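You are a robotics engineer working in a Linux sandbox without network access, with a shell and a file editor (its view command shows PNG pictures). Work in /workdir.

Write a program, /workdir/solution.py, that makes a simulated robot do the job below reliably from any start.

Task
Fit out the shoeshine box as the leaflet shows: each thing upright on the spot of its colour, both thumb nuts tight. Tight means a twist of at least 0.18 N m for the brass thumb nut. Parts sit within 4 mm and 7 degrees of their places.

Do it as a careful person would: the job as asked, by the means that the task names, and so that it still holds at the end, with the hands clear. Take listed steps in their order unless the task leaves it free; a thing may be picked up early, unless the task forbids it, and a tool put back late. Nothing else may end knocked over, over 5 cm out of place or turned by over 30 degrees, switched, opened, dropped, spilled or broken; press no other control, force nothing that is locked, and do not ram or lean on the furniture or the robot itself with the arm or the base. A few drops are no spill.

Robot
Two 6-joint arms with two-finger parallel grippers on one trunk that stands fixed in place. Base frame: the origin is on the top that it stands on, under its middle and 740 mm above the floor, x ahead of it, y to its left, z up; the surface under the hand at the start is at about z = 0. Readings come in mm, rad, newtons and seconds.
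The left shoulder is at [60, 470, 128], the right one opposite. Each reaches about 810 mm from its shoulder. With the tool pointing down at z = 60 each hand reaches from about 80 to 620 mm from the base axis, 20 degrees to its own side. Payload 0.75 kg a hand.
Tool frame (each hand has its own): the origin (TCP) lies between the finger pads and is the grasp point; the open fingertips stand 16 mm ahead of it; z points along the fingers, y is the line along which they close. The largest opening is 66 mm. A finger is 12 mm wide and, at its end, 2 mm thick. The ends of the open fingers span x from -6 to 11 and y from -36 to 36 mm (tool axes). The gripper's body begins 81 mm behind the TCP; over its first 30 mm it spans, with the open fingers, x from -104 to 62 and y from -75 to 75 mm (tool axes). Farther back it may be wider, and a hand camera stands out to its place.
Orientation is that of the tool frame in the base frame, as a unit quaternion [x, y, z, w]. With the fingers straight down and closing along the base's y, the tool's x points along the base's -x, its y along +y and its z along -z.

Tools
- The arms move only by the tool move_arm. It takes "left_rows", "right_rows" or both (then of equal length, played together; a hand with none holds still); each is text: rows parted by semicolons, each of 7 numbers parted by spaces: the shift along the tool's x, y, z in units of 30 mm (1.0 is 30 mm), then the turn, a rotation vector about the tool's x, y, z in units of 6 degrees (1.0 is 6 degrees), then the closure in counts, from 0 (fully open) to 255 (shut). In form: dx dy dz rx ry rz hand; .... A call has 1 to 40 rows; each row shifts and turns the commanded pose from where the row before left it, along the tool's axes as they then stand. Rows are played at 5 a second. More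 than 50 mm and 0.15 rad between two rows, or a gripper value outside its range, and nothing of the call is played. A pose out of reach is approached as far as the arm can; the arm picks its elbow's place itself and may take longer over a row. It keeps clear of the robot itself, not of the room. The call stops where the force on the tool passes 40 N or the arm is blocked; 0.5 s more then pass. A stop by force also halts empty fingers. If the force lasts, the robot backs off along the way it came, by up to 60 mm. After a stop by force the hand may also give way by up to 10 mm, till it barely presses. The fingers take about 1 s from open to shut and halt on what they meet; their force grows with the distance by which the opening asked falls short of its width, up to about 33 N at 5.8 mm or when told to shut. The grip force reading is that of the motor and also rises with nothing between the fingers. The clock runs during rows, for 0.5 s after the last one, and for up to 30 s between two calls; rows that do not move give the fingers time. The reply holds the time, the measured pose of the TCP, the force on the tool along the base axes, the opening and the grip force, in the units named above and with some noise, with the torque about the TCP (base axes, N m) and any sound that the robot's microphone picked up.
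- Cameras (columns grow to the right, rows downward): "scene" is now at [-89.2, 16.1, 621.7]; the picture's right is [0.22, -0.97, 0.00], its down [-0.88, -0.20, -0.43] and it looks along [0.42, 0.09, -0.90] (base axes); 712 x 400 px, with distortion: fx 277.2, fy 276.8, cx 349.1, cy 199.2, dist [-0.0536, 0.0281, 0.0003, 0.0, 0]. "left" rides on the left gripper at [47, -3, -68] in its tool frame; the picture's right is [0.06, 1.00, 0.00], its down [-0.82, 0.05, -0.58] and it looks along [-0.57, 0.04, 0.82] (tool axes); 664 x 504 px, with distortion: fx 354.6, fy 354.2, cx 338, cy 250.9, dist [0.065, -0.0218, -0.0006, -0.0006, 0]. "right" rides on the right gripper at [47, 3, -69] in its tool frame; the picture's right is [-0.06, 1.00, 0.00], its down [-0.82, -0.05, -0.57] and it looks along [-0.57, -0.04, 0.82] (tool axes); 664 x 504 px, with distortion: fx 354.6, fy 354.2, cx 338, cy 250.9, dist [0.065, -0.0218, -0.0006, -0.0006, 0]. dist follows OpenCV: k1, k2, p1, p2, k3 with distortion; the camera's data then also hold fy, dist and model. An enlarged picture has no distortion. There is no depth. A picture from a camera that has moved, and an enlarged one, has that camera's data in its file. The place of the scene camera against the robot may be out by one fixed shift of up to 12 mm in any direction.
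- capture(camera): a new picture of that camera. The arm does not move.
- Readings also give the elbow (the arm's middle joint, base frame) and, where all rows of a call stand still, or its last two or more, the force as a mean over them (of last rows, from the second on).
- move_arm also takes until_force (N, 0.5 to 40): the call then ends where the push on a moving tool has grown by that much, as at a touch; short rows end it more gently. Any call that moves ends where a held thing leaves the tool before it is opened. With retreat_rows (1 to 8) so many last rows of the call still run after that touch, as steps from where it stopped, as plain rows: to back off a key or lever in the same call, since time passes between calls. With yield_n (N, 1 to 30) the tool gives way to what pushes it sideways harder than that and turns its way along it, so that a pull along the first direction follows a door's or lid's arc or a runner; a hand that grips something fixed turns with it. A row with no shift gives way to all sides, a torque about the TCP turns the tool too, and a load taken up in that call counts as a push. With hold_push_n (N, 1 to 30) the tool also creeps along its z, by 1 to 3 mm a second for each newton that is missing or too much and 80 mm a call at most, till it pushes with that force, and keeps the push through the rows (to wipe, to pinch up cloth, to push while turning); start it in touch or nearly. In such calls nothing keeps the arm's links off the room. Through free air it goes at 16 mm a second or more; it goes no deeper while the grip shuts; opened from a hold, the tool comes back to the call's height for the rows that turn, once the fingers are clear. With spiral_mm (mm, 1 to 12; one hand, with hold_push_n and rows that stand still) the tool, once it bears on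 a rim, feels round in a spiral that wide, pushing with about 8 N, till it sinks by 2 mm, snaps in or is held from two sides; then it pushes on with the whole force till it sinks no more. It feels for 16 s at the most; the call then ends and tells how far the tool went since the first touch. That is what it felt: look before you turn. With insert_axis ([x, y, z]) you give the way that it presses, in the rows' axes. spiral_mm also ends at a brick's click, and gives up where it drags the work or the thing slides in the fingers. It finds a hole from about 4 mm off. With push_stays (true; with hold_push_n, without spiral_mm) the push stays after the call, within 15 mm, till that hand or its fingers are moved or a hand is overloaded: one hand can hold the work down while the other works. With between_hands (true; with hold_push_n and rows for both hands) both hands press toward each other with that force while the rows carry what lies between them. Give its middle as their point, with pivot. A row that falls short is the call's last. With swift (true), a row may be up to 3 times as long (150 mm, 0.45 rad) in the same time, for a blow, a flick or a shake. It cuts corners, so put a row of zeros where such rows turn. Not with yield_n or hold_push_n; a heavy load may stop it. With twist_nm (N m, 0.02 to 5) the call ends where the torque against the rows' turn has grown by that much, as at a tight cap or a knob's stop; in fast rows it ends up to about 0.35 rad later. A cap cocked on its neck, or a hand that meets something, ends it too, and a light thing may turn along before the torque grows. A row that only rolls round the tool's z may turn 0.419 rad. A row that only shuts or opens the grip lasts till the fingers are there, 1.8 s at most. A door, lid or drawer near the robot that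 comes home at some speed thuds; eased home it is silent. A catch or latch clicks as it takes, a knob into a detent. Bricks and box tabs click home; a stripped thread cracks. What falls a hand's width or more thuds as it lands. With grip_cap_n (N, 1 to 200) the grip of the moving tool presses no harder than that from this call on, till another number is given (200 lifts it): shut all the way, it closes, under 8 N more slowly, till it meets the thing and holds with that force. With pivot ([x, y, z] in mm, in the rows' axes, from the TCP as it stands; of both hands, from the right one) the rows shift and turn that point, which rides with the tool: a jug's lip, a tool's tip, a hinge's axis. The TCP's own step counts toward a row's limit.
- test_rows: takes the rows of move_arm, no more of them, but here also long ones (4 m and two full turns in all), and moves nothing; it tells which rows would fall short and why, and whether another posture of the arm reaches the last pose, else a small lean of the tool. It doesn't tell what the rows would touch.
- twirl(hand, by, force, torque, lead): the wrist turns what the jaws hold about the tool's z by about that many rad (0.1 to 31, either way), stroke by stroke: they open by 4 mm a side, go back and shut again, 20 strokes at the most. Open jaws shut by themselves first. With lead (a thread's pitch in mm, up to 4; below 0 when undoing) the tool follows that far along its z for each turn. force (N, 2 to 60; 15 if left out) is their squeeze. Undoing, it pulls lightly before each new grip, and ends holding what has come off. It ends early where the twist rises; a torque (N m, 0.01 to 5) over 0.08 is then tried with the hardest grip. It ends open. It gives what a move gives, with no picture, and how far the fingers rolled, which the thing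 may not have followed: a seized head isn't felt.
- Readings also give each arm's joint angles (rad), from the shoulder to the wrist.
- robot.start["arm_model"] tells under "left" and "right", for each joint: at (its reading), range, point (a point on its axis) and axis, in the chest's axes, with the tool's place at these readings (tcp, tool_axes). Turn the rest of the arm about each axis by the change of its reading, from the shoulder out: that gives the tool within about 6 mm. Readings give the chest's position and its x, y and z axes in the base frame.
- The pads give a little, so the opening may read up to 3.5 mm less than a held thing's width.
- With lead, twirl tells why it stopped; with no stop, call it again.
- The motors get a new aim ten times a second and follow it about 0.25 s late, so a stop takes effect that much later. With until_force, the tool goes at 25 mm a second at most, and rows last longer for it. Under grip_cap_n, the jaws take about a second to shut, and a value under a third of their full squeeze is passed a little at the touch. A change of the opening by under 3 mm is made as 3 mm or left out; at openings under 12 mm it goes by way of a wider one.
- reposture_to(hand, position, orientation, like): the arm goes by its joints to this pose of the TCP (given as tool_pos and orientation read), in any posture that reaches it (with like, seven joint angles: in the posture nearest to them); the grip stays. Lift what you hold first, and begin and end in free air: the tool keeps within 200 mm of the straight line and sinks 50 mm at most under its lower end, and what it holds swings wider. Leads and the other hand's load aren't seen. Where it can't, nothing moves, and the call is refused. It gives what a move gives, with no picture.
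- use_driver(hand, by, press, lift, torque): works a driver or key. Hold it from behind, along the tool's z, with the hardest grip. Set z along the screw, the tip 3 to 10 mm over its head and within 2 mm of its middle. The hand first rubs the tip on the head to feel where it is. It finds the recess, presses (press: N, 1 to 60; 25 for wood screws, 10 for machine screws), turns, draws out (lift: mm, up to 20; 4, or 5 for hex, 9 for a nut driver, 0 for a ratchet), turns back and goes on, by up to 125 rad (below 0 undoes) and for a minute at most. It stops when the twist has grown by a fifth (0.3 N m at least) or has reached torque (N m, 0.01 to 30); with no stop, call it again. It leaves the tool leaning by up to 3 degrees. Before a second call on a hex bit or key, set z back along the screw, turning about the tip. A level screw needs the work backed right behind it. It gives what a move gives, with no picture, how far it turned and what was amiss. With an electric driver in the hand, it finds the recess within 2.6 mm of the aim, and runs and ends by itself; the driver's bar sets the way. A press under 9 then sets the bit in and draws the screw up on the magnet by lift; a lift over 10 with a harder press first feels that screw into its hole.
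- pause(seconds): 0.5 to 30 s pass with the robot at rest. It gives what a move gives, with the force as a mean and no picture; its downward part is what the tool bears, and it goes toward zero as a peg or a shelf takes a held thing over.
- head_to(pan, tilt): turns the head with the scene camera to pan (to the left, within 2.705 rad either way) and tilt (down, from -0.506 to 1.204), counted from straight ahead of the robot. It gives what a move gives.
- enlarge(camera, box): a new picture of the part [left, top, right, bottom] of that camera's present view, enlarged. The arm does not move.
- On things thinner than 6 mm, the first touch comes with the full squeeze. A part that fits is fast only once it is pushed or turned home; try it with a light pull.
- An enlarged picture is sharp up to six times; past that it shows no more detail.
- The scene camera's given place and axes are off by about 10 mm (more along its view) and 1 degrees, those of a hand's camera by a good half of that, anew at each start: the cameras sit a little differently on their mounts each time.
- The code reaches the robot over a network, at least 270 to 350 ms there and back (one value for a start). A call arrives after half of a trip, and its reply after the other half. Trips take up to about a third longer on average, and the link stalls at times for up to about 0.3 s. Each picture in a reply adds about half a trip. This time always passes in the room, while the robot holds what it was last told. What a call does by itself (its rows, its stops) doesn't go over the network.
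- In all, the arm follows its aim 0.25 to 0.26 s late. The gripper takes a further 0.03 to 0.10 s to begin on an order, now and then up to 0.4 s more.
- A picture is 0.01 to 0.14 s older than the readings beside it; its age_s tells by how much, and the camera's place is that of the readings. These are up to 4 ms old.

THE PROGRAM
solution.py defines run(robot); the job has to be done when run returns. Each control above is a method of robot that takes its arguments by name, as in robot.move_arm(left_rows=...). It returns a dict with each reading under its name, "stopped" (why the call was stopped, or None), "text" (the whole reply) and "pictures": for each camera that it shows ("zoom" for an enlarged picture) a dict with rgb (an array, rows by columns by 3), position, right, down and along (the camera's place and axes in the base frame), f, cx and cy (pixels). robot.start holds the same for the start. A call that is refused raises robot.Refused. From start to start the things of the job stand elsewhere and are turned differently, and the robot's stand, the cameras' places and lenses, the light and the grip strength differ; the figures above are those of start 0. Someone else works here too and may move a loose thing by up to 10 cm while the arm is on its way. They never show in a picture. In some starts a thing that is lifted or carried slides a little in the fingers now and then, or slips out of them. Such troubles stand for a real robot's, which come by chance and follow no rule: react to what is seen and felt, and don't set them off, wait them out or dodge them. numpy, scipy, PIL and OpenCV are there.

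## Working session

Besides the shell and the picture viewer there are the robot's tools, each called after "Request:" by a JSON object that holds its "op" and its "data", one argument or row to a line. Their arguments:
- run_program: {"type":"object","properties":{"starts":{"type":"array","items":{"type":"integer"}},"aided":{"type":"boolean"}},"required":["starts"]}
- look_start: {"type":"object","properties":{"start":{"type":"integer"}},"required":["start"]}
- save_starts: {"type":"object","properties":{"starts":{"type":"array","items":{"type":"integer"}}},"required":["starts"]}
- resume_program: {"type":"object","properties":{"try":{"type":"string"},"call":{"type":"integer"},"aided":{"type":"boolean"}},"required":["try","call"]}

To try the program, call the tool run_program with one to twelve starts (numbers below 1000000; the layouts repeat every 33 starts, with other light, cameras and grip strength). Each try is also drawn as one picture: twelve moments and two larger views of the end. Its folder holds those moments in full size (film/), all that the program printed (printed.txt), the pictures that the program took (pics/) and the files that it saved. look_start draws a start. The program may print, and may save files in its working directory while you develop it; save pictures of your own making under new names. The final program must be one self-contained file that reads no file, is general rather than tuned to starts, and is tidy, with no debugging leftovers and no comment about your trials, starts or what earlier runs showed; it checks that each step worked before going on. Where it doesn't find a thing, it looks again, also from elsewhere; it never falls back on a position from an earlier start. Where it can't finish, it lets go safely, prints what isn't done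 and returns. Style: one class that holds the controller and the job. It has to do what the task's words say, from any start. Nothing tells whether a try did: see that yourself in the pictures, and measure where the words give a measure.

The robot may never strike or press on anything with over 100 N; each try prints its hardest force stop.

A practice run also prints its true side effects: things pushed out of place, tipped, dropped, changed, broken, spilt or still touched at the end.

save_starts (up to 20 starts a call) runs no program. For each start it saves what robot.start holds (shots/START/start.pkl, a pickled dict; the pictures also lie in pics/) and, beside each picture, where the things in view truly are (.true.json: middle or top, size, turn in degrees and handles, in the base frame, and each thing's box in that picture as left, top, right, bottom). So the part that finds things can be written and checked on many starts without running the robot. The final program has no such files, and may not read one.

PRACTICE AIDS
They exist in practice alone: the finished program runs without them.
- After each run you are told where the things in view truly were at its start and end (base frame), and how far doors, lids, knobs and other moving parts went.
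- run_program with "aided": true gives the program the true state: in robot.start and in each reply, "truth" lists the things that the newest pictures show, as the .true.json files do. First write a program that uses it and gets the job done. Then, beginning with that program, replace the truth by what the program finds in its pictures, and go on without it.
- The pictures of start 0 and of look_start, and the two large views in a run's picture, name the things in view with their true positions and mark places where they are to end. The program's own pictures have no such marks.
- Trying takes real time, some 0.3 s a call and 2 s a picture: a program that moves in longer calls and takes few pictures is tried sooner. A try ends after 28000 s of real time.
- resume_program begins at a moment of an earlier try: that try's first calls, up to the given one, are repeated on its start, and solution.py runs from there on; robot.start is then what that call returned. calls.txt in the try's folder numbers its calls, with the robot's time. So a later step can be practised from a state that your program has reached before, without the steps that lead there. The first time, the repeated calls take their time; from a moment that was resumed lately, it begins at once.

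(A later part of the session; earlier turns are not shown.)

```bash
cd /workdir; cat src/p1_geometry.py src/p2_vision.py
```

```text
"""Fits out the shoeshine box as its leaflet shows.

Every thing has a small solid model whose edges are fitted to the pictures. One Kalman filter
joins these fits into the places of the things and the errors of the arms and cameras. Grasps
and paths are planned over a height map of the table. Lengths are in mm, angles in rad, and a
pose is a 4 x 4 matrix.
"""
import math
from collections import Counter
from contextlib import suppress
from functools import lru_cache
from itertools import product
from types import SimpleNamespace

import cv2
import numpy as np
from scipy.spatial import ConvexHull
from scipy.spatial.transform import Rotation


# ---------------------------------------------------------------------------- poses

def shift(x=0.0, y=0.0, z=0.0):
    pose = np.eye(4)
    pose[:3, 3] = x, y, z
    return pose


def turn(x=0.0, y=0.0, z=0.0):
    pose = np.eye(4)
    pose[:3, :3] = cv2.Rodrigues(np.array([x, y, z], float))[0]
    return pose


def twist(six):
    """The pose with this shift and rotation vector."""
    pose = turn(*six[3:])
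    pose[:3, 3] = six[:3]
    return pose


def untwist(pose):
    return np.r_[pose[:3, 3], Rotation.from_matrix(pose[:3, :3]).as_rotvec()]


def inverse(pose):
    back = np.eye(4)
    back[:3, :3] = pose[:3, :3].T
    back[:3, 3] = -pose[:3, :3].T @ pose[:3, 3]
    return back


def apply(pose, points):
    return np.asarray(points) @ pose[:3, :3].T + pose[:3, 3]


def slerp(start, end, share):
    return start @ twist(share * untwist(inverse(start) @ end))


def yaw_of(pose):
    return math.atan2(pose[1, 0], pose[0, 0])


def tilt_of(pose):
    return math.acos(np.clip(pose[2, 2], -1, 1))


def level(pose, z):
    """The upright pose at the same place and heading, at height z."""
    return shift(pose[0, 3], pose[1, 3], z) @ turn(z=yaw_of(pose))


# ---------------------------------------------------------------------------- solids

COLOURS = dict(
    table=(150, 147, 137), dark=(95, 58, 40), floor=(150, 118, 80), light=(150, 112, 65),
    brass=(160, 120, 25), blue=(35, 80, 170), white=(195, 197, 210), yellow=(180, 145, 25),
    black=(70, 70, 77), red=(165, 40, 40), green=(45, 115, 55), sole=(38, 68, 62),
    shade=(75, 56, 32), hole=(25, 18, 14), bore=(150, 112, 25), robot=(54, 54, 58),
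    rib=(40, 40, 42), paper=(190, 190, 195), label=(150, 150, 160))
# Against the table, as logarithms: red less green, blue less green, least and most lightness.
TINTS = dict(
    red=(0.95, 0.08, -1.0, -0.3), green=(-0.6, -0.38, -1.0, -0.35),
    blue=(-0.55, 0.6, -1.0, -0.2), yellow=(0.16, -0.85, -0.9, 0.25),
    black=(-0.04, 0.12, -1.5, -0.6), white=(-0.03, 0.09, -0.1, 0.4),
    dark=(0.27, -0.12, -1.3, -0.45), light=(0.19, -0.27, -1.0, -0.1),
    sole=(-0.36, 0.02, -1.3, -0.7), paper=(-0.025, 0.075, 0.1, 0.4),
    table=(0, 0, -0.45, 0.06), glare=(-0.04, -0.33, 0.05, 0.4))


def solid(corners, colour, lines=(), rings=(), cone=None):
    """A convex body, with the lines, rings and round side that a camera may see as edges."""
    corners = np.array(corners, float)
    planes = np.unique(ConvexHull(corners).equations.round(6), axis=0)
    faces = planes[:, :3].copy()
    if cone:
        faces[:, 0], faces[:, 1] = np.hypot(faces[:, 0], faces[:, 1]), 0
    middle = (corners.min(0) + corners.max(0)) / 2
    return SimpleNamespace(
        corners=corners, planes=planes, faces=faces, colour=COLOURS[colour], middle=middle,
        radius=np.linalg.norm(corners - middle, axis=1).max(), frame=np.eye(4),
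        lines=[(corners[i], corners[j]) for i, j in lines], rings=rings, cone=cone)


def block(xs, ys, zs, colour):
    lines = [(i, i | bit) for i in range(8) for bit in (1, 2, 4) if not i & bit]
    return solid(list(product(xs, ys, zs)), colour, lines)


def cone(low, high, colour, x=0.0, y=0.0, rings=(0, 1), side=True):
    """An upright cone between two circles, each given as (radius, height)."""
    around = np.arange(32) * np.pi / 16
    circles = [(x, y, *low), (x, y, *high)]
    corners = [(x + 1.002 * r * np.cos(a), y + 1.002 * r * np.sin(a), z)
               for r, z in (low, high) for a in around]
    body = solid(corners, colour, rings=[circles[i] for i in rings], cone=circles)
    body.cone = circles if side else None
    return body


def disc(radius, z, colour, x=0.0, y=0.0):
    return cone((radius, z), (radius, z + 0.05), colour, x, y, rings=(1,), side=False)


def wedge(corners, colour, lines=()):
    """A wedge that rises from its first corner to its third, cut into steps for the height map."""
    body = solid(corners, colour, lines)
    (low, y, foot), (high, _, top) = corners[0], corners[2]
    back = body.corners[:, 0].min()
    body.steps = [np.array(list(product((low + (high - low) * k / 20, back), (-y, y),
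                                        [foot + (top - foot) * (k + 1) / 20]))) for k in range(20)]
    return body


def moved(body, pose):
    """A body at another pose; its lines, rings and round side stay in its own frame."""
    return SimpleNamespace(**dict(
        vars(body), corners=apply(pose, body.corners), planes=body.planes @ inverse(pose),
        faces=body.faces @ pose[:3, :3].T, middle=apply(pose, body.middle),
        frame=pose @ body.frame))


def skin(solids, spacing, facing):
    """Points over those faces of the solids that do not look away from a direction."""
    points = []
    for body in solids:
        hull = ConvexHull(body.corners)
        for a, b, c in body.corners[hull.simplices[hull.equations[:, :3] @ facing > -0.3]]:
            n = int(max(np.linalg.norm([b - a, c - a, c - b], axis=1)) / spacing * 1.5) + 1
            i, j = np.nonzero(np.add.outer(np.arange(n + 1), np.arange(n + 1)) <= n)
            points.append(a + np.outer(i / n, b - a) + np.outer(j / n, c - a))
    points = np.vstack(points)
    thinned = points[np.unique(np.round(points / spacing), axis=0, return_index=True)[1]]
    return np.vstack([thinned] + [body.corners for body in solids if len(body.corners) < 20])


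# ---------------------------------------------------------------------------- the things

FLOOR, RIM, POST_TOP, STUD_TOP, STUD_X, SLOT_X = 12.0, 46.0, 122.0, 147.0, 126.0, 39.0
BAR_TOP = POST_TOP + 12
FINGERTIP, PADS = shift(3.6, 0, 15.8), shift(3.6, 0, 8)
LEANS = (-0.45, -0.22, 0, 0.17, 0.34, 0.51, 0.68)
STEEP_LEANS = (-0.68, -0.5, -0.3, 0, 0.3, 0.65, 0.89)
SPOTS = dict(blue=(-79, 35), white=(0, 35), yellow=(79, 35),
             black=(-79, -35), red=(0, -35), green=(79, -35))
SOLE = [(-84, 0), (-80.2, 11.3), (-67.4, 19.3), (-51.7, 21), (-26.3, 18.4), (0, 18.3),
        (25.7, 27.6), (43.9, 30.3), (61.3, 30.2), (74.8, 25.6), (82.5, 17), (84.8, 8.5),
        (74.4, -8.6), (62.3, -19.4), (42.9, -29.2), (26.2, -30.3), (-24.5, -23.1), (-66, -19.7),
        (-79.8, -12.1)]


def box_solids():
    solids = [block((-116, 116), (-68, 68), (4, FLOOR), "floor")]
    for s in (-1, 1):
        solids += [block((-124, 124), (68 * s, 76 * s), (4, RIM), "dark"),
                   block((116 * s, 124 * s), (-68, 68), (4, RIM), "dark"),
                   block((116 * s, 135.8 * s), (-19.8, 19.8), (FLOOR, POST_TOP), "dark"),
                   cone((4, POST_TOP), (4, STUD_TOP), "brass", STUD_X * s, rings=(), side=False)]
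        for t in (-1, 1):
            solids.append(block((110 * s, 116 * s), (2.9 * t, 6.9 * t), (FLOOR, 42), "dark"))
            solids += [block((x + 2.9 * t, x + 6.9 * t), (62 * s, 68 * s), (FLOOR, 42), "dark")
                       for x in (-SLOT_X, SLOT_X)]
    return solids + [disc(22, FLOOR, colour, *spot) for colour, spot in SPOTS.items()]


def holder_solids():
    return [block((-50, 50), (-45, 45), (0, 12), "dark")] + [
        block((-45, 45), (y + 4.2 * s, y + 8.2 * s), (12, 26), "dark")
        for y in (-35, 0, 35) for s in (-1, 1)]


def divider_solids(upper, lower):
    """A divider from its upper and lower stretches; the walls of an upper notch lie in shade."""
    walls = [x for xs in upper for x in xs][1:-1]
    return ([block(xs, (-2.5, 2.5), (22, 44), "light") for xs in upper]
            + [block(xs, (-2.5, 2.5), (0, 22), "light") for xs in lower]
            + [solid(block((x - 0.02, x + 0.02), (-2.48, 2.48), (22, 43.98), "shade").corners,
                     "shade") for x in walls])


def bottle_solids(colour):
    return [cone((20, 0), (20, 69.5), colour), cone((20, 69.5), (10, 79), colour, rings=()),
            cone((12.7, 80), (12.7, 94.8), colour)]


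def jar_solids(colour):
    """The side of the lowest part is left out, as its pale label hardly shows against the table."""
    return [cone((23, 0), (23, 23), colour, rings=(0,), side=False),
            cone((23, 23), (23, 32), colour, rings=()),
            cone((23, 32), (20.5, 40), colour, rings=(), side=False),
            cone((22.3, 40), (22.3, 55.6), colour)]


def brush_solids():
    return [cone((16, 0), (15, 17), "black", rings=(), side=False),
            cone((17, 17), (17, 27.3), "yellow"),
            cone((17, 27.3), (8, 33), "yellow", rings=(), side=False),
            cone((8, 33), (8, 60), "yellow", rings=()),
            cone((8, 60), (10.2, 75), "yellow", rings=(1,))]


def nut_solids():
    return [cone((9, 0), (9, 5.4), "brass", rings=(0,), side=False), disc(4.2, -0.05, "bore"),
            cone((15.15, 5.4), (15, 16), "brass"), disc(4.2, 16, "bore")]


def bar_solids():
    solids = [block((-140, 140), (-15.9, 15.9), (0, 12), "dark")]
    for s in (-1, 1):
        solids += [disc(4.65, 12, "hole", STUD_X * s),
                   cone((4, 12), (3.4, 23), "light", 35 * s, rings=(), side=False)]
    return solids


def footrest_solids():
    solids = []
    for part in ([16, 17, 18, 0, 1, 2, 3, 4], [4, 5, 15, 16], list(range(5, 16))):
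        n = len(part)
        lines = [(i + k, (i + 1) % n + k) for i in range(n) for k in (0, n)
                 if (part[(i + 1) % n] - part[i]) % len(SOLE) == 1]
        solids.append(solid([(*SOLE[i], z) for z in (0, 12) for i in part], "sole", lines))
    return (solids + [disc(4.3, 12, "hole", x) for x in (-35, 35)]
            + [block((-49.9, -43.1), (-17.8, 17.8), (12, 21.6), "rib")]
            + [block((x - 2, x + 2), (-12.1, 20), (12, 13), "rib") for x in (8, 18, 48, 58)])


def leaflet_solids():
    corners = [(x, y, z) for y in (-210, 210) for x, z in ((0, 0), (-193, 0), (-153, 265))]
    return [wedge(corners, "paper", [(0, 3), (2, 5), (0, 2), (3, 5)])]


def rings(*circles, x=0.0, y=0.0):
    """Eight points on each level circle, given as (radius, height)."""
    return [(x + radius * math.cos(a), y + radius * math.sin(a), z)
            for radius, z in circles for a in np.arange(8) * np.pi / 4]


def on_sheet(*rows):
    """Points on the leaflet, from rows of (height along the sheet, places across it)."""
    return [(-up / 2, y, 0.866 * up) for up, ys in rows for y in ys]


def abreast(*rows):
    """Points to both sides of a round thing's axis, from rows of (distance, height)."""
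    return [(0, side * y, z) for y, z in rows for side in (-1, 1)]


def kind(solids, marks, symmetry=1, width=0.0, tip=0.0, offsets=(0,), seats=(), gates=(),
         hangs=False, leans=LEANS):
    """What is known of a sort of thing.

    marks: colours, each with points that show it and points that do not;
    symmetry: how many turns about its upright leave it the same (24 stands for round);
    width, tip, offsets: its width in the grip, the fingertips' height and their places along it;
    seats: its places in the box; gates: heights over the seat where it may catch on the way in;
    hangs: whether it is gripped above its middle, so that it hangs upright;
    leans: how the fingers may lean when they grip it.
    """
    flips = (0,) if symmetry > 1 and seats else (0, np.pi)
    return SimpleNamespace(
        solids=solids, width=width, tip=tip, seats=seats, gates=gates,
        hangs=hangs, give=np.array([1, 1, 1, 1, 0.15 if hangs else 1, 1]),
        marks=[(colour, list(inside), list(outside)) for colour, inside, outside in marks],
        grasps=[shift(offset, 0, tip) @ turn(z=flip)
                @ shift(6 * math.sin(lean), 0, 5 * abs(math.sin(lean))) @ turn(y=np.pi - lean)
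                @ inverse(FINGERTIP) for offset, lean, flip in product(offsets, leans, flips)],
        turns=[turn(z=2 * np.pi * k / symmetry) for k in range(symmetry)], round=symmetry > 2,
        top=max(body.corners[:, 2].max() for body in solids),
        skin=skin(solids, 5, (0, 0, -1)) if width else None,
        rest=np.eye(4), falls=[], righted=None, topples=False)


def may_fall(sort, solids, angle, height, middle, offsets, **marks):
    """Adds a way in which a round thing may come to lie, a quarter turn on from the last one.

    It is then tipped by an angle, and the point of its axis at middle lies at a height. With no
    marks of its own, it stands on its head and looks much as before.
    """
    rest = shift(z=height) @ turn(y=angle) @ shift(z=-middle)
    marks = [(colour, *(apply(rest, abreast(*rows)) for rows in pair))
             for colour, pair in marks.items()]
    fall = kind([moved(body, rest) for body in solids], marks or sort.marks, 1 if marks else 24,
                sort.width, max(2.5, height - 8), offsets, leans=STEEP_LEANS)
    fall.rest, fall.righted = rest, [sort, *sort.falls][-1]
    sort.falls.append(fall)
    return sort


def cell_kind(solids, colour, inside, outside, width, tip):
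    """A round thing that is to stand in one of the box's cells, on the spot of its colour."""
    return kind(solids, [(colour, rings(*inside), rings(*outside))], 24, width, tip,
                seats=[shift(*SPOTS[colour], FLOOR)], gates=(44,), hangs=True)


def bottle_kind(colour):
    sort = cell_kind(bottle_solids(colour), colour, [(6, 95), (15, 74)], [(21, 95), (28, 74)],
                     40, 54)
    labelled = [cone((20, 0), (20, 69.5), "label", rings=()), *sort.solids[1:]]
    return may_fall(sort, labelled, np.pi / 2, 20, 45, (-18, 0, 14),
                    anything=(product([12], (8, 25, 42, 60)),
                              [(0, -22), *product([33], (10, 35, 60))]),
                    **{colour: ([(10, 73), (5, 83), (5, 91)], [(24, 88), (0, 118)])})


def jar_kind(colour):
    sort = cell_kind(jar_solids(colour), colour, [(6, 56), (16, 56)], [(30, 56)], 44.6, 41)
    return may_fall(sort, sort.solids, np.pi / 2, 23, 28, (-10, 20),
                    anything=(product([14], (5, 18)), [(37, 12), (0, -24)]),
                    **{colour: (product((5, 14), (34, 50)), [(37, 45), (0, 80), (5, 12)])})


def brush_kind():
    sort = cell_kind(brush_solids(), "yellow", [(4, 75), (3, 52), (12, 30)], [(18, 75), (25, 30)],
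                     18, 52)
    return may_fall(sort, sort.solids, np.pi / 2 + 0.14, 13, 54, (-6, 8),
                    yellow=([(11, 22), (2, 36), (2, 50), (3, 70)], [(18, 55), (0, 92)]),
                    anything=([(9, 5), (9, 12)], [(28, 8)]))


def nut_kind():
    sort = kind(nut_solids(), [("brass", rings((10, 16)), rings((22, 16)))], 24, 29.5, 4, (-3.3, 2),
                [shift(x, 0, BAR_TOP) for x in (-STUD_X, STUD_X)], (13,))
< truncated lines 344-547 >
...g"]])
    pose[:3, :3] = left @ right
    return pose


def make_view(camera, picture):
    """A picture without distortion, with its camera's data."""
    rgb = np.asarray(picture["rgb"])
    focal = np.array([picture["f"], picture.get("fy", picture["f"])])
    centre = np.array([picture["cx"], picture["cy"]])
    valid = np.ones(rgb.shape[:2], np.uint8)
    if "dist" in picture:
        lens = np.array([[focal[0], 0, centre[0]], [0, focal[1], centre[1]], [0, 0, 1]])
        grid = cv2.initUndistortRectifyMap(lens, np.asarray(picture["dist"], float), None, lens,
                                           rgb.shape[1::-1], cv2.CV_32FC1)
        rgb = cv2.remap(rgb, *grid, cv2.INTER_CUBIC, borderMode=cv2.BORDER_REPLICATE)
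        valid = cv2.remap(valid, *grid, cv2.INTER_NEAREST)
    return SimpleNamespace(
        camera=camera, pose=camera_pose(picture), focal=focal, centre=centre, rgb=rgb, slopes={},
        image=cv2.GaussianBlur(rgb.astype(np.float32) / 20, (0, 0), 0.7),
        valid=cv2.erode(valid, np.ones((9, 9)), borderValue=0))


def project(view, points):
    return points[..., :2] / np.maximum(points[..., 2:], 1.0) * view.focal + view.centre


def sample(image, pixels):
    """The image at a two-dimensional array of pixel places; 0 outside."""
    return cv2.remap(image, np.clip(pixels, -9, 9999).astype(np.float32), None, cv2.INTER_LINEAR)


def cast(view, bodies, pixels):
    """Depth, colour, slant and plane of the nearest solid's face behind each pixel."""
    rays = np.c_[(pixels - view.centre) / view.focal, np.ones(len(pixels))]
    units = rays / np.linalg.norm(rays, axis=1, keepdims=True)
    depth, face, plane = np.full(len(rays), 1e6), np.zeros((len(rays), 3)), np.ones((len(rays), 4))
    colour = np.tile(np.array(COLOURS["table"], float), (len(rays), 1))
    for pose, solids in bodies:
        eye = inverse(pose)[:3, 3]
        for body in solids:
            middle = apply(pose, body.middle)
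            index = np.nonzero(middle @ middle - (units @ middle) ** 2 < body.radius ** 2 + 0.1)[0]
            if not len(index):
                continue
            slope = rays[index] @ (pose[:3, :3] @ body.planes[:, :3].T) + 1e-12
            meet = -(body.planes[:, :3] @ eye + body.planes[:, 3]) / slope
            entry = np.where(slope < 0, meet, -1e9)
            near, far = entry.max(1), np.where(slope > 0, meet, 1e9).min(1)
            hit = (near < far) & (near > 1) & (near < depth[index])
            index, met = index[hit], entry[hit].argmax(1)
            depth[index], colour[index] = near[hit], body.colour
            face[index] = body.faces[met] @ pose[:3, :3].T
            plane[index] = body.planes[met] @ inverse(pose)
    return depth, colour, face, plane


def edge_points(body, eye, spacing):
    """Points along a solid's edges as seen from eye, and the edges' directions there."""
    eye, lines = apply(inverse(body.frame), eye), list(body.lines)
    points, tangents = [np.zeros((0, 3))], [np.zeros((0, 3))]
    if body.cone:
        (x, y, r0, z0), (_, _, r1, z1) = body.cone
        radius = r0 + (r1 - r0) * (eye[2] - z0) / (z1 - z0)
        spread = math.acos(np.clip(radius / (math.hypot(eye[0] - x, eye[1] - y) + 1e-6), -1, 1))
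        for a in math.atan2(eye[1] - y, eye[0] - x) + np.array([-spread, spread]):
            out = np.array([math.cos(a), math.sin(a), 0])
            lines.append(((x, y, z0) + r0 * out, (x, y, z1) + r1 * out))
    for start, end in lines:
        length = np.linalg.norm(end - start)
        n = max(2, int(length / spacing))
        points.append(start + np.outer((np.arange(n) + 0.5) / n, end - start))
        tangents.append(np.tile((end - start) / length, (n, 1)))
    for x, y, radius, z in body.rings:
        a = np.linspace(0, 2 * np.pi, max(16, int(2 * np.pi * radius / spacing)), False)
        points.append(np.c_[x + radius * np.cos(a), y + radius * np.sin(a), 0 * a + z])
        tangents.append(np.c_[-np.sin(a), np.cos(a), 0 * a])
    return apply(body.frame, np.vstack(points)), np.vstack(tangents) @ body.frame[:3, :3].T


def visible_edges(view, pose, solids, others):
    """The edge points that the camera should see, with their normals and changes of colour."""
    eye = inverse(pose)[:3, 3]
    spacing = min(6 * np.linalg.norm(eye) / view.focal[0], 6)
    points, tangents = map(np.vstack, zip(*(edge_points(body, eye, spacing) for body in solids)))
    seen = apply(pose, points)
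    pixels = project(view, seen)
    along = project(view, seen + 0.1 * tangents @ pose[:3, :3].T) - pixels
    length = np.linalg.norm(along, axis=1)
    size = np.maximum(seen[:, 2], 1) / view.focal[0]
    keep = (seen[:, 2] > 15) & (length * size > 0.025) & (sample(view.valid, pixels[None])[0] > 0)
    points, pixels, size, seen = points[keep], pixels[keep], size[keep], seen[keep]
    normals = along[keep, ::-1] * (-1, 1) / length[keep, None]
    close = np.maximum(0.45, 0.12 / size)
    across = np.array([-close - 1.4, -close, close, close + 1.4])[..., None] * normals
    depth, colour, face, plane = [part.reshape(4, len(points), *part.shape[1:]) for part in cast(
        view, [(pose, solids)] + others, (pixels + across).reshape(-1, 2))]
    flush = np.abs((plane[..., :3] * seen).sum(2) + plane[..., 3]) < 0.05
    depth = np.where(flush, 0, depth - seen[:, 2])

    def same(i, j):
        return ((np.abs(colour[i] - colour[j]).sum(1) < 1)
                & (np.linalg.norm(face[i] - face[j], axis=1) < 0.5)
                & (np.abs(depth[i] - depth[j]) < 3 + 15 * size))

    keep = ((np.minimum(depth[1], depth[2]) > -5 - 3 * size)
            & (np.maximum(depth[1], depth[2]) > -1 - 2 * size)
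            & ~same(1, 2) & same(0, 1) & same(2, 3))
    before, after = colour[0, keep], colour[3, keep]
    changes = np.array([1.25 * after + 20 - 0.8 * before, 0.8 * after - 1.25 * before - 20])
    return SimpleNamespace(points=points[keep], normals=normals[keep], size=size[keep],
                           changes=changes / np.linalg.norm(changes, axis=2, keepdims=True),
                           weight=np.where(np.linalg.norm(after - before, axis=1) > 30, 1, 0.35))


def edge_strength(slope, changes):
    """0 to 1: how well a colour slope across an edge agrees with it, whichever side is lit."""
    steep = np.linalg.norm(slope, axis=-1) + 1e-6
    agree = np.maximum((slope * changes[0]).sum(-1), (slope * changes[1]).sum(-1)) / steep
    return np.clip(0.1 + agree, 0, 1) * steep ** 2 / (steep ** 2 + 0.05)


def match_edges(view, pixels, edges, spread):
    """For each edge point, how far along its normal the picture has an edge, and how good."""
    reach = int(2 * spread + 1)
    line = pixels[:, None] + np.arange(-reach - 2, reach + 3)[:, None] * edges.normals[:, None]
    along = edges.normals[:, None, ::-1] * (-1, 1)
    profile = sum(sample(view.image, line + step * along) for step in (-1.5, 0, 1.5)) / 3
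    slope = (profile[:, 2:] - profile[:, :-2]) / 2
    steep = np.linalg.norm(slope, axis=2)
    before, here, after = steep[:, :-2], steep[:, 1:-1], steep[:, 2:]
    bend = np.minimum(before - 2 * here + after, -1e-6)
    offset = np.arange(-reach, reach + 1) + np.clip((before - after) / (2 * bend), -0.5, 0.5)
    peak = (here >= before) & (here > after)
    good = edge_strength(slope[:, 1:-1], edges.changes[:, :, None]) * peak
    best = (good * np.exp(-0.5 * (offset / spread) ** 2)).argmax(1)
    rows = np.arange(len(best))
    return offset[rows, best], good[rows, best]


def edge_jacobian(view, pose, edges):
    """How each edge point moves along its normal, in pixels, when the thing shifts and turns."""
    seen = apply(pose, edges.points)
    flat = edges.normals * view.focal / seen[:, 2:]
    push = np.c_[flat, -(flat * seen[:, :2]).sum(1) / seen[:, 2]] @ pose[:3, :3]
    return np.c_[push, np.cross(edges.points, push)]


def blurred_slopes(view, blur):
    if blur not in view.slopes:
        soft = cv2.GaussianBlur(view.image, (0, 0), blur) * (blur / 2)
        view.slopes[blur] = [cv2.Sobel(soft, cv2.CV_32F, *axis, ksize=1) / 2
                             for axis in ((1, 0), (0, 1))]
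    return view.slopes[blur]


def importance(jacobian, edges, known):
    """Each edge point's part in a score: more for the few that alone tell of some motion."""
    spread = np.linalg.inv((jacobian.T * edges.weight) @ jacobian + 4 * known)
    leverage = edges.weight * ((jacobian @ spread) * jacobian).sum(1)
    return (leverage / leverage.sum() + edges.weight / edges.weight.sum()) / 2


def search(view, pose, edges, prior):
    """The move within the prior that best lays the edges on the picture, from coarse to fine."""
    jacobian = edge_jacobian(view, pose, edges)
    spread = math.sqrt(((jacobian @ prior) * jacobian).sum(1).mean())
    if spread < 1.5:
        return np.zeros(6)
    random = np.random.default_rng(0)
    known, stiff = np.linalg.inv(prior), jacobian.T @ jacobian / len(jacobian)
    shares = importance(jacobian, edges, known).cumsum()
    some = np.searchsorted(shares, (np.arange(150) + 0.5) / 150)
    some, weight = np.unique(some, return_counts=True)
    normals, weight = edges.normals[some], weight / 150
    moves = random.multivariate_normal(np.zeros(6), 2 * prior, 1500)
    for blur in [b for b in (12, 8, 5, 3.5, 2.5) if b < 0.6 * spread] + [2, 1.5]:
        turned = edges.points[some] @ Rotation.from_rotvec(moves[:, 3:]).as_matrix().swapaxes(1, 2)
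        pixels = project(view, apply(pose, turned + moves[:, None, :3]))
        slope = sum(sample(image, pixels) * normals[:, [axis]]
                    for axis, image in enumerate(blurred_slopes(view, blur)))
        score = (edge_strength(slope / 2, edges.changes[:, some]) @ weight
                 - 0.003 * ((moves @ known) * moves).sum(1))
        best = moves[np.argsort(-score)[:30]]
        jitter = np.linalg.inv(known + 3 * stiff / blur ** 2)
        moves = np.vstack([best, best.repeat(20, 0)
                           + random.multivariate_normal(np.zeros(6), jitter, 600, "ignore")])
    return moves[0]


def track(view, pose, solids, prior, others):
    """Fits a thing near pose. others(move) gives the bodies around it, in the camera's frame.

    Gives its move, the covariance of that and the share of its edges that were found;
    or None if too little of it is in view.
    """
    move, known = np.zeros(6), np.linalg.inv(prior)
    for stage, spread in enumerate((0, 2.5, 2, 1.5, 1.2, 1)):
        if stage in (0, 1, 4):
            edges = visible_edges(view, pose @ twist(move), solids, others(move))
            if edges.weight.sum() < 10:
                return None
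        if not spread:
            move = search(view, pose, edges, prior)
            continue
        now = pose @ twist(move)
        miss, good = match_edges(view, project(view, apply(now, edges.points)), edges, spread)
        jacobian, step = edge_jacobian(view, now, edges), np.zeros(6)
        noise, crowding = np.hypot(0.4, 0.12 / edges.size), max(1, len(good) / 60)
        trust = np.clip(1.5 * good - 0.25, 0, 1) * edges.weight / noise ** 2 / crowding
        for _ in range(4):
            weight = trust / (1 + ((miss - jacobian @ step) / (1.4 * spread * noise)) ** 2)
            information = (jacobian.T * weight) @ jacobian + known
            step = np.linalg.solve(information, (jacobian.T * weight) @ miss - known @ move)
        move = move + step
    edges.found = (good > 0.2) & (np.abs(miss - jacobian @ step) < 2.5 * noise)
    return SimpleNamespace(move=move, covariance=np.linalg.inv(information), edges=edges,
                           share=edges.found @ importance(jacobian, edges, known),
                           count=len(good), surprise=math.sqrt(move @ known @ move))


def outdoes(fit, other):
    """Whether a fit is clearly the better one, and not merely by having fewer edges in view."""
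    merit = fit.merit * math.sqrt(min(1, fit.count / other.count))
    return fit.count >= FEW_EDGES and merit > other.merit + 0.05 + 4 / fit.count


# ---------------------------------------------------------------------------- finding colours

def tints(view, table):
    """Each pixel's tint against that of the table, which most of these pixels show."""
    logs, size = np.log(view.image * 20 + 6), np.array(view.rgb.shape[1::-1])

    def terms(pixels):
        u, v = np.moveaxis(pixels / size - 0.5, -1, 0)
        return np.stack([u ** 0, u, v, u * u, u * v, v * v], -1)

    values, basis = sample(logs, table[None])[0], terms(table)
    light = np.outer(np.eye(6)[0], np.median(values, 0))
    for _ in range(6):
        weighted = basis.T / (1 + (np.linalg.norm(values - basis @ light, axis=1) / 0.12) ** 4)
        light = np.linalg.solve(weighted @ basis + np.diag([0] + [0.3] * 5), weighted @ values)
    red, green, blue = np.moveaxis(logs - terms(np.indices(size).T) @ light, -1, 0)
    return np.dstack([red - green, blue - green, (red + green + blue) / 3]).astype(np.float32)


def likeness(tint, colour):
    """0 to 1: how well tints agree with a colour, which gloss may have made paler."""
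    if colour == "anything":
        return 1 - likeness(tint, "table")
    if colour == "brass":
        return np.maximum(likeness(tint, "yellow"), likeness(tint, "glare"))
    hue, lightness = np.array(TINTS[colour][:2]), TINTS[colour][2:]
    fullness = np.clip(tint[..., :2] @ hue / (hue @ hue + 1e-9), 0.65, 1.25)
    miss = np.linalg.norm(tint[..., :2] - fullness[..., None] * hue, axis=-1)
    beyond = tint[..., 2] - np.clip(tint[..., 2], *lightness)
    return np.exp(-0.5 * ((miss / (0.03 + 0.1 * np.linalg.norm(hue))) ** 2 + (beyond / 0.1) ** 2))


def best_places(marks, symmetry, shows, taken):
    """The poses, best first and with their scores, at which marks fall on their colours.

    shows(colour, z) and taken are maps of the table, as fine as every second cell of a height map.
    """
    cell = 2 * MAP_CELL
    yaws = np.arange(1 if symmetry > 2 else 120 // symmetry) * np.pi / 60
    scores = np.zeros((len(yaws), *taken.shape), np.float32)
    for colour, inside, outside in marks:
        for points, weight in ((inside, 1.0), (outside, -0.6)):
            for x, y, z in points:
                layer = (shows(colour, round(z)) - 2 * taken * (weight > 0)) * weight
                layer = (layer / len(points) / len(marks)).astype(np.float32)
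                for score, place in zip(scores, complex(x, y) * np.exp(1j * yaws) / cell):
                    score += np.roll(layer, (-round(place.imag), -round(place.real)), (0, 1))
    places = []
    while len(places) < 5 and scores.max() > 0.3:
        k, row, column = np.unravel_index(scores.argmax(), scores.shape)
        places.append((scores.max(), shift(*MAP_CORNER + cell * np.array([column, row]))
                       @ turn(z=yaws[k])))
        alike = np.cos((yaws - yaws[k]) * symmetry) > 0.5
        scores[alike, max(0, row - 7):row + 8, max(0, column - 7):column + 8] = 0
    return places
```

```bash
cd /workdir; sed -n 340,539p src/p1_geometry.py; sed -n 1,12p src/p2_vision.py
```

```text
def nut_kind():
    sort = kind(nut_solids(), [("brass", rings((10, 16)), rings((22, 16)))], 24, 29.5, 4, (-3.3, 2),
                [shift(x, 0, BAR_TOP) for x in (-STUD_X, STUD_X)], (13,))
    may_fall(sort, sort.solids, np.pi / 2, 15, 10.7, (0,),
             brass=([(3, 10.7), (9, 10.7)], [(26, 10.7), (0, -14), (0, 34)]))
    return may_fall(sort, sort.solids, np.pi, 5.3, 10.7, (0,))


def rolled_bar(angle, height):
    """The bar rolled about its length, so that it is gripped by its raised edge."""
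    rest = shift(z=height) @ turn(x=angle)
    solids = bar_solids() + [disc(4.65, -0.05, "hole", x) for x in (-STUD_X, STUD_X)]
    inside = apply(rest, list(product(range(-132, 133, 24), (-6, 10), [6])))
    outside = [*product((-152, 152), (-8, 0), [15]), *product((-100, 0, 100), (-38, 30), [15])]
    sort = kind([moved(body, rest) for body in solids], [("dark", inside, outside)],
                1, 12, 18, (-100, -62, 0, 62, 100), leans=LEANS[:-2])
    sort.grasps = [rest @ turn(x=-np.pi / 2) @ shift(0, -6, -15.9) @ grasp for grasp in sort.grasps]
    sort.rest = rest
    return sort


def bar_kind():
    """Fallen on its edge or on its pegs, the bar is rolled back till it topples onto its foot."""
    outside = [*product((-150, 150), (-9, 0, 9), [12]),
               *product((-120, -40, 40, 120), (-26, 26), [12])]
    sort = kind(bar_solids(), [("dark", product(range(-132, 133, 24), (-9, 9), [12]), outside)],
                2, 32, 3, (-122, -60, -15, 0, 15, 60, 122), [shift(z=POST_TOP)], (25,))
    tipped, *sort.falls = rolled_bar(0.75, 10.8), rolled_bar(1.57, 15.9), rolled_bar(2.42, 19.5)
    tipped.topples = True
    for fall in sort.falls:
        fall.righted = tipped
    return sort


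def divider_kind(upper, lower, offsets, seats, gates):
    end = upper[-1][1]
    marks = [("light", product(np.linspace(8 - end, end - 8, 8), [0], (30, 40)),
              product((-end - 10, end + 10), [0], (30, 40)))]
    return kind(divider_solids(upper, lower), marks, 2, 5, 23, offsets, seats, gates)


SHORT_DIVIDER = divider_kind(
    [(-67, 67)], [(-67, -3), (3, 67)], (-55, -42, -33, -24),
    [shift(x, 0, FLOOR) @ turn(z=np.pi / 2) for x in (-SLOT_X, SLOT_X)], (44, 31, 22))
NUT = nut_kind()
KINDS = {
    "box": kind(box_solids(), [(colour, rings((10, FLOOR), x=x, y=y), ())
                               for colour, (x, y) in SPOTS.items()]
                + [("dark", product(range(-100, 101, 40), (-72, 72), [RIM]), ())],
                1, 39.6, POST_TOP - 20, (-STUD_X, STUD_X), leans=LEANS[1:-2]),
    "leaflet": kind(leaflet_solids(), [(
        "paper", on_sheet((292, (60, 120, 200)), (245, (-135, -35, 80)), (150, (-125, 55)),
                          *[(up, (-201, -25, 15, 201)) for up in (14, 45, 75)]),
        on_sheet((45, (-220, -130, -70, 60, 140, 220)), (210, (-220, -150, -50, 50, 150, 220)),
                 (-10, (-190, 0, 190)), (314, (-190, 0, 190))))]),
    "holder": kind(holder_solids(), [("dark", product((-40, 0, 40), (-42, -18, 18, 42), [16]),
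                                      rings((80, 16)))], 2),
    "long divider": divider_kind([(-115, -42.2), (-35.8, 35.8), (42.2, 115)], [(-115, 115)],
                                 (-60, -15, 0, 15, 60), [shift(z=FLOOR)], (30,)),
    "short divider 1": SHORT_DIVIDER,
    "short divider 2": SHORT_DIVIDER,
    "brush": brush_kind(),
    "white bottle": bottle_kind("white"),
    "blue bottle": bottle_kind("blue"),
    "green jar": jar_kind("green"),
    "red jar": jar_kind("red"),
    "black jar": jar_kind("black"),
    "bar": bar_kind(),
    "nut 1": NUT,
    "nut 2": NUT,
    "footrest": kind(footrest_solids(), [("sole", [(0.92 * x, 0.7 * y, 12) for x, y in SOLE],
                                          [(1.1 * x, 1.4 * y, 12) for x, y in SOLE])],
                     1, 43, 3, (-14,), [shift(z=BAR_TOP)], (11,)),
}
IN_HOLDER = {"long divider": shift(0, 35, 12), "short divider 1": shift(0, 0, 12),
             "short divider 2": shift(0, -35, 12)}
STEPS = [name for name in KINDS if KINDS[name].seats]
PLAINEST_FIRST = ("box", "leaflet", "holder", "bar", "footrest", "blue bottle", "green jar",
                  "red jar", "black jar", "brush", "white bottle", "nut 1", "nut 2")


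# ---------------------------------------------------------------------------- the robot

HANDS = ("left", "right")
UPPER_ARM, FOREARM, WRIST = 305.9, 300.0, 199.7
LOWEST = np.array([-2.9, -1.5, 0.28, -1.6, 0.2, -2.95])
HIGHEST = np.array([2.9, 1.38, 2.8, 1.6, 2.1, 2.95])
LEVERS = np.array([600, 600, 450, 250, 250, 250])
CLOSURES = ((0, 5.6, 9.9, 22.1, 34.9, 49.9, 66), (255, 235, 215, 170, 120, 60, 0))
HAND_BODY = [block((-38, 30), (-76, 76), (-110, -81), "robot"),
             block((38, 62), (-14, 14), (-100, -71), "robot"),
             block((-114, -38), (-24, 24), (-140, -92), "robot"),
             block((-40, 32), (-32, 32), (-225, -110), "robot")]
HAND_CORNERS = np.vstack([body.corners for body in HAND_BODY])
LINK = [block((-33, 33), (-33, 33), (-20, 310), "robot")]
UPPER_ARM_BACK = [(-85, y, 300) for y in (-25, 25)]
FOREARM_UNDERSIDE = [(35, y, z) for y in (-30, 0, 30) for z in range(150, 320, 15)]
ARM_BASE = [solid(apply(turn(z=np.pi / 8), rings((108, 0), (108, 11))), "robot"),
            cone((74, 11), (74, 78), "robot"), cone((52, 78), (52, 165), "robot"),
            block((-210, -60), (-55, 55), (0, 70), "robot")]
# By height, how near to the axis of its base the robot lets a hand come.
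KEEP_OUT = ((15, 30, 98, 102), (107, 115, 115, 0))
POLE = [cone((56, 0), (56, 20), "robot"), cone((40, 20), (40, 130), "robot"),
        wedge([(x, y, z) for y in (-32, 32) for x, z in ((25, 130), (-40, 130), (-210, 560))],
              "robot")]


def links(shoulder, joints):
    """The frames of upper arm, forearm and tool; the z of each runs along its link."""
    waist, lift, elbow, roll, pitch, spin = joints
    upper = shift(*shoulder) @ turn(z=waist) @ turn(y=lift)
    fore = upper @ shift(z=UPPER_ARM) @ turn(y=elbow)
    tool = fore @ shift(z=FOREARM) @ turn(z=roll) @ turn(y=pitch) @ turn(z=spin) @ shift(z=WRIST)
    return upper, fore, tool


def joints_for(shoulder, tool):
    """The joints, elbow up, that give this pose; beyond reach, those of the stretched arm."""
    x, y, z = tool[:3, 3] - WRIST * tool[:3, 2] - shoulder
    out = math.hypot(x, y)
    bend = (out * out + z * z - UPPER_ARM ** 2 - FOREARM ** 2) / (2 * UPPER_ARM * FOREARM)
    elbow = math.acos(max(-1.0, min(1.0, bend)))
    waist = math.atan2(y, x)
    lift = math.atan2(out, z) - math.atan2(FOREARM * math.sin(elbow),
                                           UPPER_ARM + FOREARM * math.cos(elbow))
    rest = (turn(z=waist) @ turn(y=lift + elbow)).T @ tool
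    return np.array([waist, lift, elbow, math.atan2(rest[1, 2], rest[0, 2]),
                     math.acos(max(-1.0, min(1.0, rest[2, 2]))),
                     math.atan2(rest[2, 1], -rest[2, 0])])


def off_axis(joints):
    """How far out the wrist is from the first joint's axis, near which the arm swings round."""
    return UPPER_ARM * math.sin(joints[1]) + FOREARM * math.sin(joints[1] + joints[2])


def joint_errors(errors, joints):
    """How far the joints stand from their readings: offsets, and give under the arm's weight."""
    upper, fore = math.sin(joints[1]), math.sin(joints[1] + joints[2])
    hand = math.sin(joints[1] + joints[2] + joints[4])
    return errors[:6] + (0, errors[6] * upper + errors[7] * fore, errors[8] * fore, 0,
                         errors[9] * hand, 0)


@lru_cache(maxsize=64)
def finger_solids(opening):
    sections = [((-1.35, 8.6), (-0.1, 1.5), 15.8), ((-19, 18.3), (4.9, 23.5), -33),
                ((-27, 26), (7.2, 27), -55), ((-27, 28), (9.7, 27), -81)]
    return [solid([(x, s * (opening / 2 + y), z) for xs, ys, z in sections
                   for x, y in product(xs, ys)], "robot", [(0, 2), (2, 3), (0, 4), (3, 7)])
            for s in (-1, 1)]


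@lru_cache(maxsize=64)
def hand_skin(opening):
    return np.vstack([skin(finger_solids(opening), 3.5, (0, 0, 1)), skin(HAND_BODY, 7, (0, 0, 1))])


# ---------------------------------------------------------------------------- height map

MAP_CORNER, MAP_CELL, MAP_SHAPE = np.array([-260, -860]), 2.0, (860, 540)
MARGINS = (2, 4, 8, 14, 26, 40)
TABLE_NEAR, TABLE_WIDTH, RACK_CORNER = -80, 1260, (-765, 35)


def height_maps(bodies, edges):
    """How high things stand over each cell of the table, grown by each of the margins.

    A wall rises at the table's far edge, and a rack stands off the near end of its left edge;
    edges tells where these two are.
    """
    heights = np.full(MAP_SHAPE, -50, np.float32)
    parts = [apply(pose, corners) for pose, solids in bodies for body in solids
             for corners in getattr(body, "steps", [body.corners])]
    for corners in sorted(parts, key=lambda corners: corners[:, 2].max()):
        cells = np.round((corners[:, :2] - MAP_CORNER) / MAP_CELL).astype(np.int32)
        cv2.fillConvexPoly(heights, cv2.convexHull(cells), float(corners[:, 2].max()))
    wall, rack = (edges + [(0, 0), RACK_CORNER] - MAP_CORNER) // int(MAP_CELL)
    heights[:, wall[0]:] = heights[rack[1]:, :rack[0]] = 1000
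    sizes = [2 * int(margin / MAP_CELL) + 1 for margin in MARGINS]
    return [cv2.dilate(heights, cv2.getStructuringElement(cv2.MORPH_ELLIPSE, (size, size)))
            + margin * (0.7 + margin / 100) for size, margin in zip(sizes, MARGINS)]


def clearance(maps, points, floor):
    """The widest margin that all points keep; 0 if they touch a thing or are under floor."""
    if points[:, 2].min() < floor:
        return 0
    cells = ((points[:, :2] - MAP_CORNER) / MAP_CELL + 0.5).astype(int)
    index = np.ravel_multi_index((cells[:, 1], cells[:, 0]), MAP_SHAPE, mode="clip")
    heights = points[:, 2]
    for margin, grown in zip(MARGINS[::-1], maps[::-1]):
        near = heights < grown.take(index)
        if not near.any():
            return margin
        index, heights = index[near], heights[near]
    return 0


# ---------------------------------------------------------------------------- fitting edges

FEW_EDGES = 30  # With fewer edge points in view, a fit can bear a belief out but not overturn it.


def camera_pose(picture):
    pose = shift(*picture["position"])
    left, _, right = np.linalg.svd(np.c_[picture["right"], picture["down"], picture["along"]])
    pose[:3, :3] = left @ right
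    return pose
```

```bash
cd /workdir; sed -n 1,275p src/p4_control.py
```

```text
# ---------------------------------------------------------------------------- the job

ROW_UNITS = np.array([30, 30, 30] + [math.radians(6)] * 3)
ARM_DOUBT = np.array([0.03] * 6 + [0.008] * 4 + [3] * 3 + [0.01] * 3 + [5] * 3 + [0.012] * 3)
FIRM = (0.1, 0.1, 0.1, 0.001, 0.001, 0.001)
IN_SLOT = (1, 0.5, 0.1, 0.01, 0.002, 0.006)
NUDGED = (5, 5, 0, 0, 0, 0.03)
ROLLED = (5, 8, 0, 0, 0, 0.15)
GRIPPED = (1, 0.7, 1, 0.025, 0.04, 0.02)
CREEP = (0.3, 0.2, 0.3, 0.003, 0.02, 0.003)
SLID = ((2.5, 0.5, 2.5, 0.01, 0.08, 0.01), (7, 1, 7, 0.03, 0.2, 0.03))
TURNED = (12, 1, 12, 0.03, 0.5, 0.03)
UPSET = ((4, 4, 0, 0, 0, 0.02), (4, 4, 8, 0.08, 0.08, 0.02))
SLANT = 0.45  # The long divider comes in turned by this much, to pass the posts.
PITCH, STROKE, TIGHT, WRIST_FRICTION = 1.25, 5.4, 0.18, 0.08


def verdict(looks):
    """True if one look saw a thing, False if one missed it, None if it was hidden from all."""
    return True if True in looks else False if False in looks else None


class Trouble(Exception):
    """A step did not go as planned."""


class ShoeshineJob:
    """Controls both arms and works through the leaflet."""

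    def __init__(self, robot):
        self.robot = robot
        start = robot.start
        sizes = dict(jitter=6, scene=6, left=22, right=22)
        names = list(KINDS) + [hand + " fingers" for hand in HANDS]
        sizes.update(dict.fromkeys(names, 6))
        ends = np.cumsum(list(sizes.values()))
        self.slot = {name: np.arange(end - sizes[name], end) for name, end in zip(sizes, ends)}
        self.state, self.doubt = np.zeros(ends[-1]), np.zeros((ends[-1], ends[-1]))
        self.kinds, self.things, self.arms, self.done = dict(KINDS), {}, {}, []
        self.missing, self.handled, self.failures = set(PLAINEST_FIRST), set(), Counter()
        self.edges, self.overview, self.parked = np.array([640, 560]), None, None
        self.forget("scene", (10, 10, 14, 0.015, 0.015, 0.015))
        for name in PLAINEST_FIRST:
            self.note(name, None, np.eye(4), FIRM)
        for name, seat in IN_HOLDER.items():
            self.note(name, "holder", seat, IN_SLOT)
        for hand in HANDS:
            tool = self.read_pose(start, hand)
            self.arms[hand] = SimpleNamespace(
                shoulder=np.add(start["arm_model"][hand]["point"][1], start["chest position"]),
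                mount=inverse(tool) @ camera_pose(start["pictures"][hand]),
                aim=tool, goal=tool, bias=np.zeros(6), closure=0, in_step=True,
                joints=None, opening=None, held=None, origin=None)
            self.forget(hand, ARM_DOUBT)
            self.note(hand + " fingers", hand, np.eye(4), FIRM)
        self.read(start)

    # ------------------------------------------------------------------------ what is where

    def forget(self, name, spread):
        slot = self.slot[name]
        self.state[slot] = self.doubt[slot] = self.doubt[:, slot] = 0
        self.doubt[slot, slot] = np.square(spread)

    def loosen(self, name, spread):
        """Allows for an unseen shift and turn; for a held thing, along and about the pads."""
        slot = self.slot[name]
        moves = np.eye(len(slot)) * spread
        if name in KINDS and self.things[name].parent in HANDS:
            pads = inverse(self.things[name].pose) @ PADS
            moves = np.array([untwist(pads @ twist(1e-3 * move) @ inverse(pads)) * 1e3
                              for move in moves])
        self.doubt[np.ix_(slot, slot)] += moves.T @ moves

    def note(self, name, parent, pose, spread):
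        """Notes a thing's pose in a hand, in the box or, with no parent, on the table."""
        self.things[name] = SimpleNamespace(parent=parent, pose=pose)
        self.forget(name, spread)

    def hand_over(self, name, parent):
        """Notes that a thing now rides with another parent, from where it is."""
        self.note(name, parent, inverse(self.where(parent)) @ self.where(name), FIRM)

    def where(self, name, state=None):
        """The true pose of a thing or a tool."""
        state = self.state if state is None else state
        if name is None:
            return np.eye(4)
        if name in HANDS:
            return self.frames(name, self.arms[name].joints, state)[2]
        thing = self.things[name]
        return self.where(thing.parent, state) @ thing.pose @ twist(state[self.slot[name]])

    def solids(self, name):
        if name in KINDS:
            return self.kinds[name].solids
        return finger_solids(round(self.arms[self.things[name].parent].opening, 1))

    def riders(self, name):
        """The things that stand in the holder or the box, with their poses there."""
        return {other: thing.pose @ twist(self.state[self.slot[other]])
                for other, thing in self.things.items()
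                if thing.parent == name and other not in self.missing}

    def frames(self, hand, joints, state=None):
        """The true frames of an arm's links when its joints read so."""
        errors = (self.state if state is None else state)[self.slot[hand]]
        base = shift(*self.arms[hand].shoulder) @ twist(errors[10:16])
        return [base @ link for link in links((0, 0, 0), joints + joint_errors(errors, joints))]

    def solve(self, hand, tool):
        """The joint readings at which the tool truly has this pose; None if out of reach."""
        errors = self.state[self.slot[hand]]
        base = shift(*self.arms[hand].shoulder) @ twist(errors[10:16])
        true = joints_for(np.zeros(3), inverse(base) @ tool)
        joints = true - joint_errors(errors, true - errors[:6])
        return joints if (joints > LOWEST).all() and (joints < HIGHEST).all() else None

    def bodies(self, without=(), state=None):
        """All known things and the robot, as (pose, solids)."""
        gone = self.missing | set(without) & set(HANDS)
        bodies = [(self.where(name, state), self.solids(name))
                  for name, thing in self.things.items()
                  if name not in without and not gone & {name, thing.parent}]
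        for hand, arm in self.arms.items():
            bodies.append((shift(*arm.shoulder[:2]), ARM_BASE))
            if hand not in without:
                bodies += zip(self.frames(hand, arm.joints, state), (LINK, LINK, HAND_BODY))
        return bodies + [(np.eye(4), POLE)]

    # ------------------------------------------------------------------------ looking

    def snap(self, camera, around=None):
        """A new view; with around, one that is enlarged on these points."""
        if around is None:
            reply = self.robot.capture(camera=camera)
        else:
            wide = self.overview
            pixels = project(wide, apply(inverse(self.eye(wide)), around))
            size = np.array(wide.rgb.shape[1::-1])
            half = np.clip((np.ptp(pixels, axis=0) / size).max() * 0.55, 0.09, 0.49) * size
            middle = np.clip((pixels.min(0) + pixels.max(0)) / 2, half, size - half - 1)
            box = np.r_[middle - half, middle + half].round().astype(int).tolist()
            reply = self.robot.enlarge(camera=camera, box=box)
        view = make_view(camera, next(iter(reply["pictures"].values())))
        self.forget("jitter", (0.1, 0.1, 0.1, 0.0004, 0.0004, 0.0004))
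        if camera in HANDS:
            arm = self.arms[camera]
            arm.joints = joints_for(arm.shoulder, view.pose @ inverse(arm.mount))
            self.loosen(camera, 0.004 * ARM_DOUBT)
        return view

    def eye(self, view, state=None):
        """The true pose of the camera that took the latest view."""
        state = self.state if state is None else state
        errors = state[self.slot[view.camera]][-6:] + state[self.slot["jitter"]]
        if view.camera in HANDS:
            return self.where(view.camera, state) @ self.arms[view.camera].mount @ twist(errors)
        return view.pose @ twist(errors)

    def seen(self, view, name):
        """A thing's pose before a camera, and how that changes with each number of the state."""
        pose = inverse(self.eye(view)) @ self.where(name)
        chain = {"jitter", view.camera, name, self.things[name].parent} - {None}
        slope = np.zeros((6, len(self.state)))
        for index in np.concatenate([self.slot[link] for link in chain]):
            state = self.state.copy()
            state[index] += 1e-5
            slope[:, index] = untwist(inverse(self.eye(view, state) @ pose)
                                      @ self.where(name, state)) / 1e-5
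        return pose, slope

    def fit(self, view, name):
        """Fits a thing's edges in a view, without taking the result in."""
        def others(move):
            state = self.state + gain @ move
            back = inverse(self.eye(view, state))
            return [(back @ pose, solids) for pose, solids in self.bodies([name, *riders], state)]

        riders = self.riders(name) if name == "holder" else {}
        solids = self.solids(name) + [moved(body, pose) for rider, pose in riders.items()
                                      for body in self.solids(rider)]
        pose, slope = self.seen(view, name)
        prior = slope @ self.doubt @ slope.T
        gain = self.doubt @ slope.T @ np.linalg.inv(prior)
        fit = track(view, pose, solids, prior, others)
        if fit:
            fit.change, fit.gained = gain @ fit.move, gain @ (prior - fit.covariance) @ gain.T
            fit.merit = fit.share - 0.1 * max(0, fit.surprise - 3.5)
        return fit

    def measure(self, view, name, *spreads):
        """Takes in what a view tells of a thing: True if seen, False if missed, None if hidden.

        spreads tell how far it may have shifted unnoticed; that is believed if it fits better,
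        and less readily of a part that the box's slots or studs guide.
        """
        guided = self.things[name].parent == "box" and not KINDS[name].round
        before, best = self.doubt, None
        for spread in (0, *spreads):
            self.doubt = before.copy()
            self.loosen(name, spread)
            fit = self.fit(view, name)
            if fit and (best is None or outdoes(fit, best)):
                best, best.doubt = fit, self.doubt
            if best is None or best.merit > (0.78 if guided else 0.9):
                break
        self.doubt = before
        if best is None or best.merit < 0.6:
            return False if best and best.count >= FEW_EDGES else None
        self.state += best.change
        self.doubt = (best.doubt - (best.gained + best.gained.T) / 2
                      + np.diag((0.02 * best.change) ** 2))
        return True

    def outline(self, *names):
        return np.vstack([apply(self.where(name), body.corners)
                          for name in names for body in self.solids(name)])

    def zoom(self, *names):
        return self.snap("scene", self.outline(*names))

    # ------------------------------------------------------------------------ finding

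    def backdrop(self, view):
        """A view's tints, and for each pixel the depth of what is known to be there."""
        back = inverse(self.eye(view))
        bodies = [(back @ pose, solids) for pose, solids in self.bodies()]
        size = view.rgb.shape[1::-1]
        coarse = np.indices(np.add(size, 2) // 3).T * 3 + 1
        depth = cast(view, bodies, coarse.reshape(-1, 2))[0].reshape(coarse.shape[:2])
        depth = depth.astype(np.float32).repeat(3, 0).repeat(3, 1)[:size[1], :size[0]] * view.valid
        table = list(product(range(0, 700, 12), range(-540, 580, 12), [0]))
        table = project(view, apply(back, table))
        return tints(view, table[sample(depth, table[None])[0] > 9e5]), depth

    def find_edges(self, view):
        """Sees where the table ends against the bluer wall, ahead and on the left."""
        tint, depth = self.backdrop(view)
        for axis, out, along in ((0, range(580, 860, 4), range(-540, 540, 10)),
                                 (1, range(500, 800, 4), range(150, 640, 5))):
            points = [[(a, b, 0) if axis == 0 else (b, a, 0) for b in along] for a in out]
            pixels = project(view, apply(inverse(self.eye(view)), points))
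            blue = np.clip(sample(tint, pixels) @ (-1, 1, 0), 0, 0.1)
            free = sample(depth, pixels) > 9e5
            steps = ((blue[6:] - blue[:-6]) * free[6:] * free[:-6]).sum(1)
            if steps.max() > 0.5:
                self.edges[axis] = out[steps.argmax() + 3]

    def candidates(self, view, name):
        """The free places on the table at which a view shows the colours of a missing thing."""
        tint, depth = self.backdrop(view)
        back = inverse(self.eye(view))
        taken = height_maps(self.bodies(HANDS), self.edges + 60)[0][::2, ::2] > 3
        grid = MAP_CORNER + 2 * MAP_CELL * np.indices(taken.shape[::-1]).T
        near, far = (TABLE_NEAR, self.edges[1] - TABLE_WIDTH), self.edges + 60
        taken |= ((grid < near) | (grid > far)).any(2)

        @lru_cache(maxsize=None)
        def shows(colour, z):
            seen = apply(back, np.dstack([grid, np.full(taken.shape, z)]))
            pixels = project(view, seen)
            behind = sample(depth, pixels)
            in_view = (behind > seen[..., 2] - 5) & (seen[..., 2] > 20)
            trust = in_view * np.where(behind > 9e5, 1, 0.5)
            return 0.25 + trust * (likeness(sample(tint, pixels), colour) - 0.25)

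        riders = self.riders(name)
        marks = [(colour, apply(pose, inside), apply(pose, np.reshape(outside, (-1, 3))))
                 for member, pose in {name: np.eye(4), **riders}.items()
                 for colour, inside, outside in self.kinds[member].marks]
        return best_places(marks, 1 if riders else len(self.kinds[name].turns), shows, taken)

    def suppose(self, view, name, pose):
        """Notes a thing near a pose: known across the camera's ray, and so only as well as that."""
```

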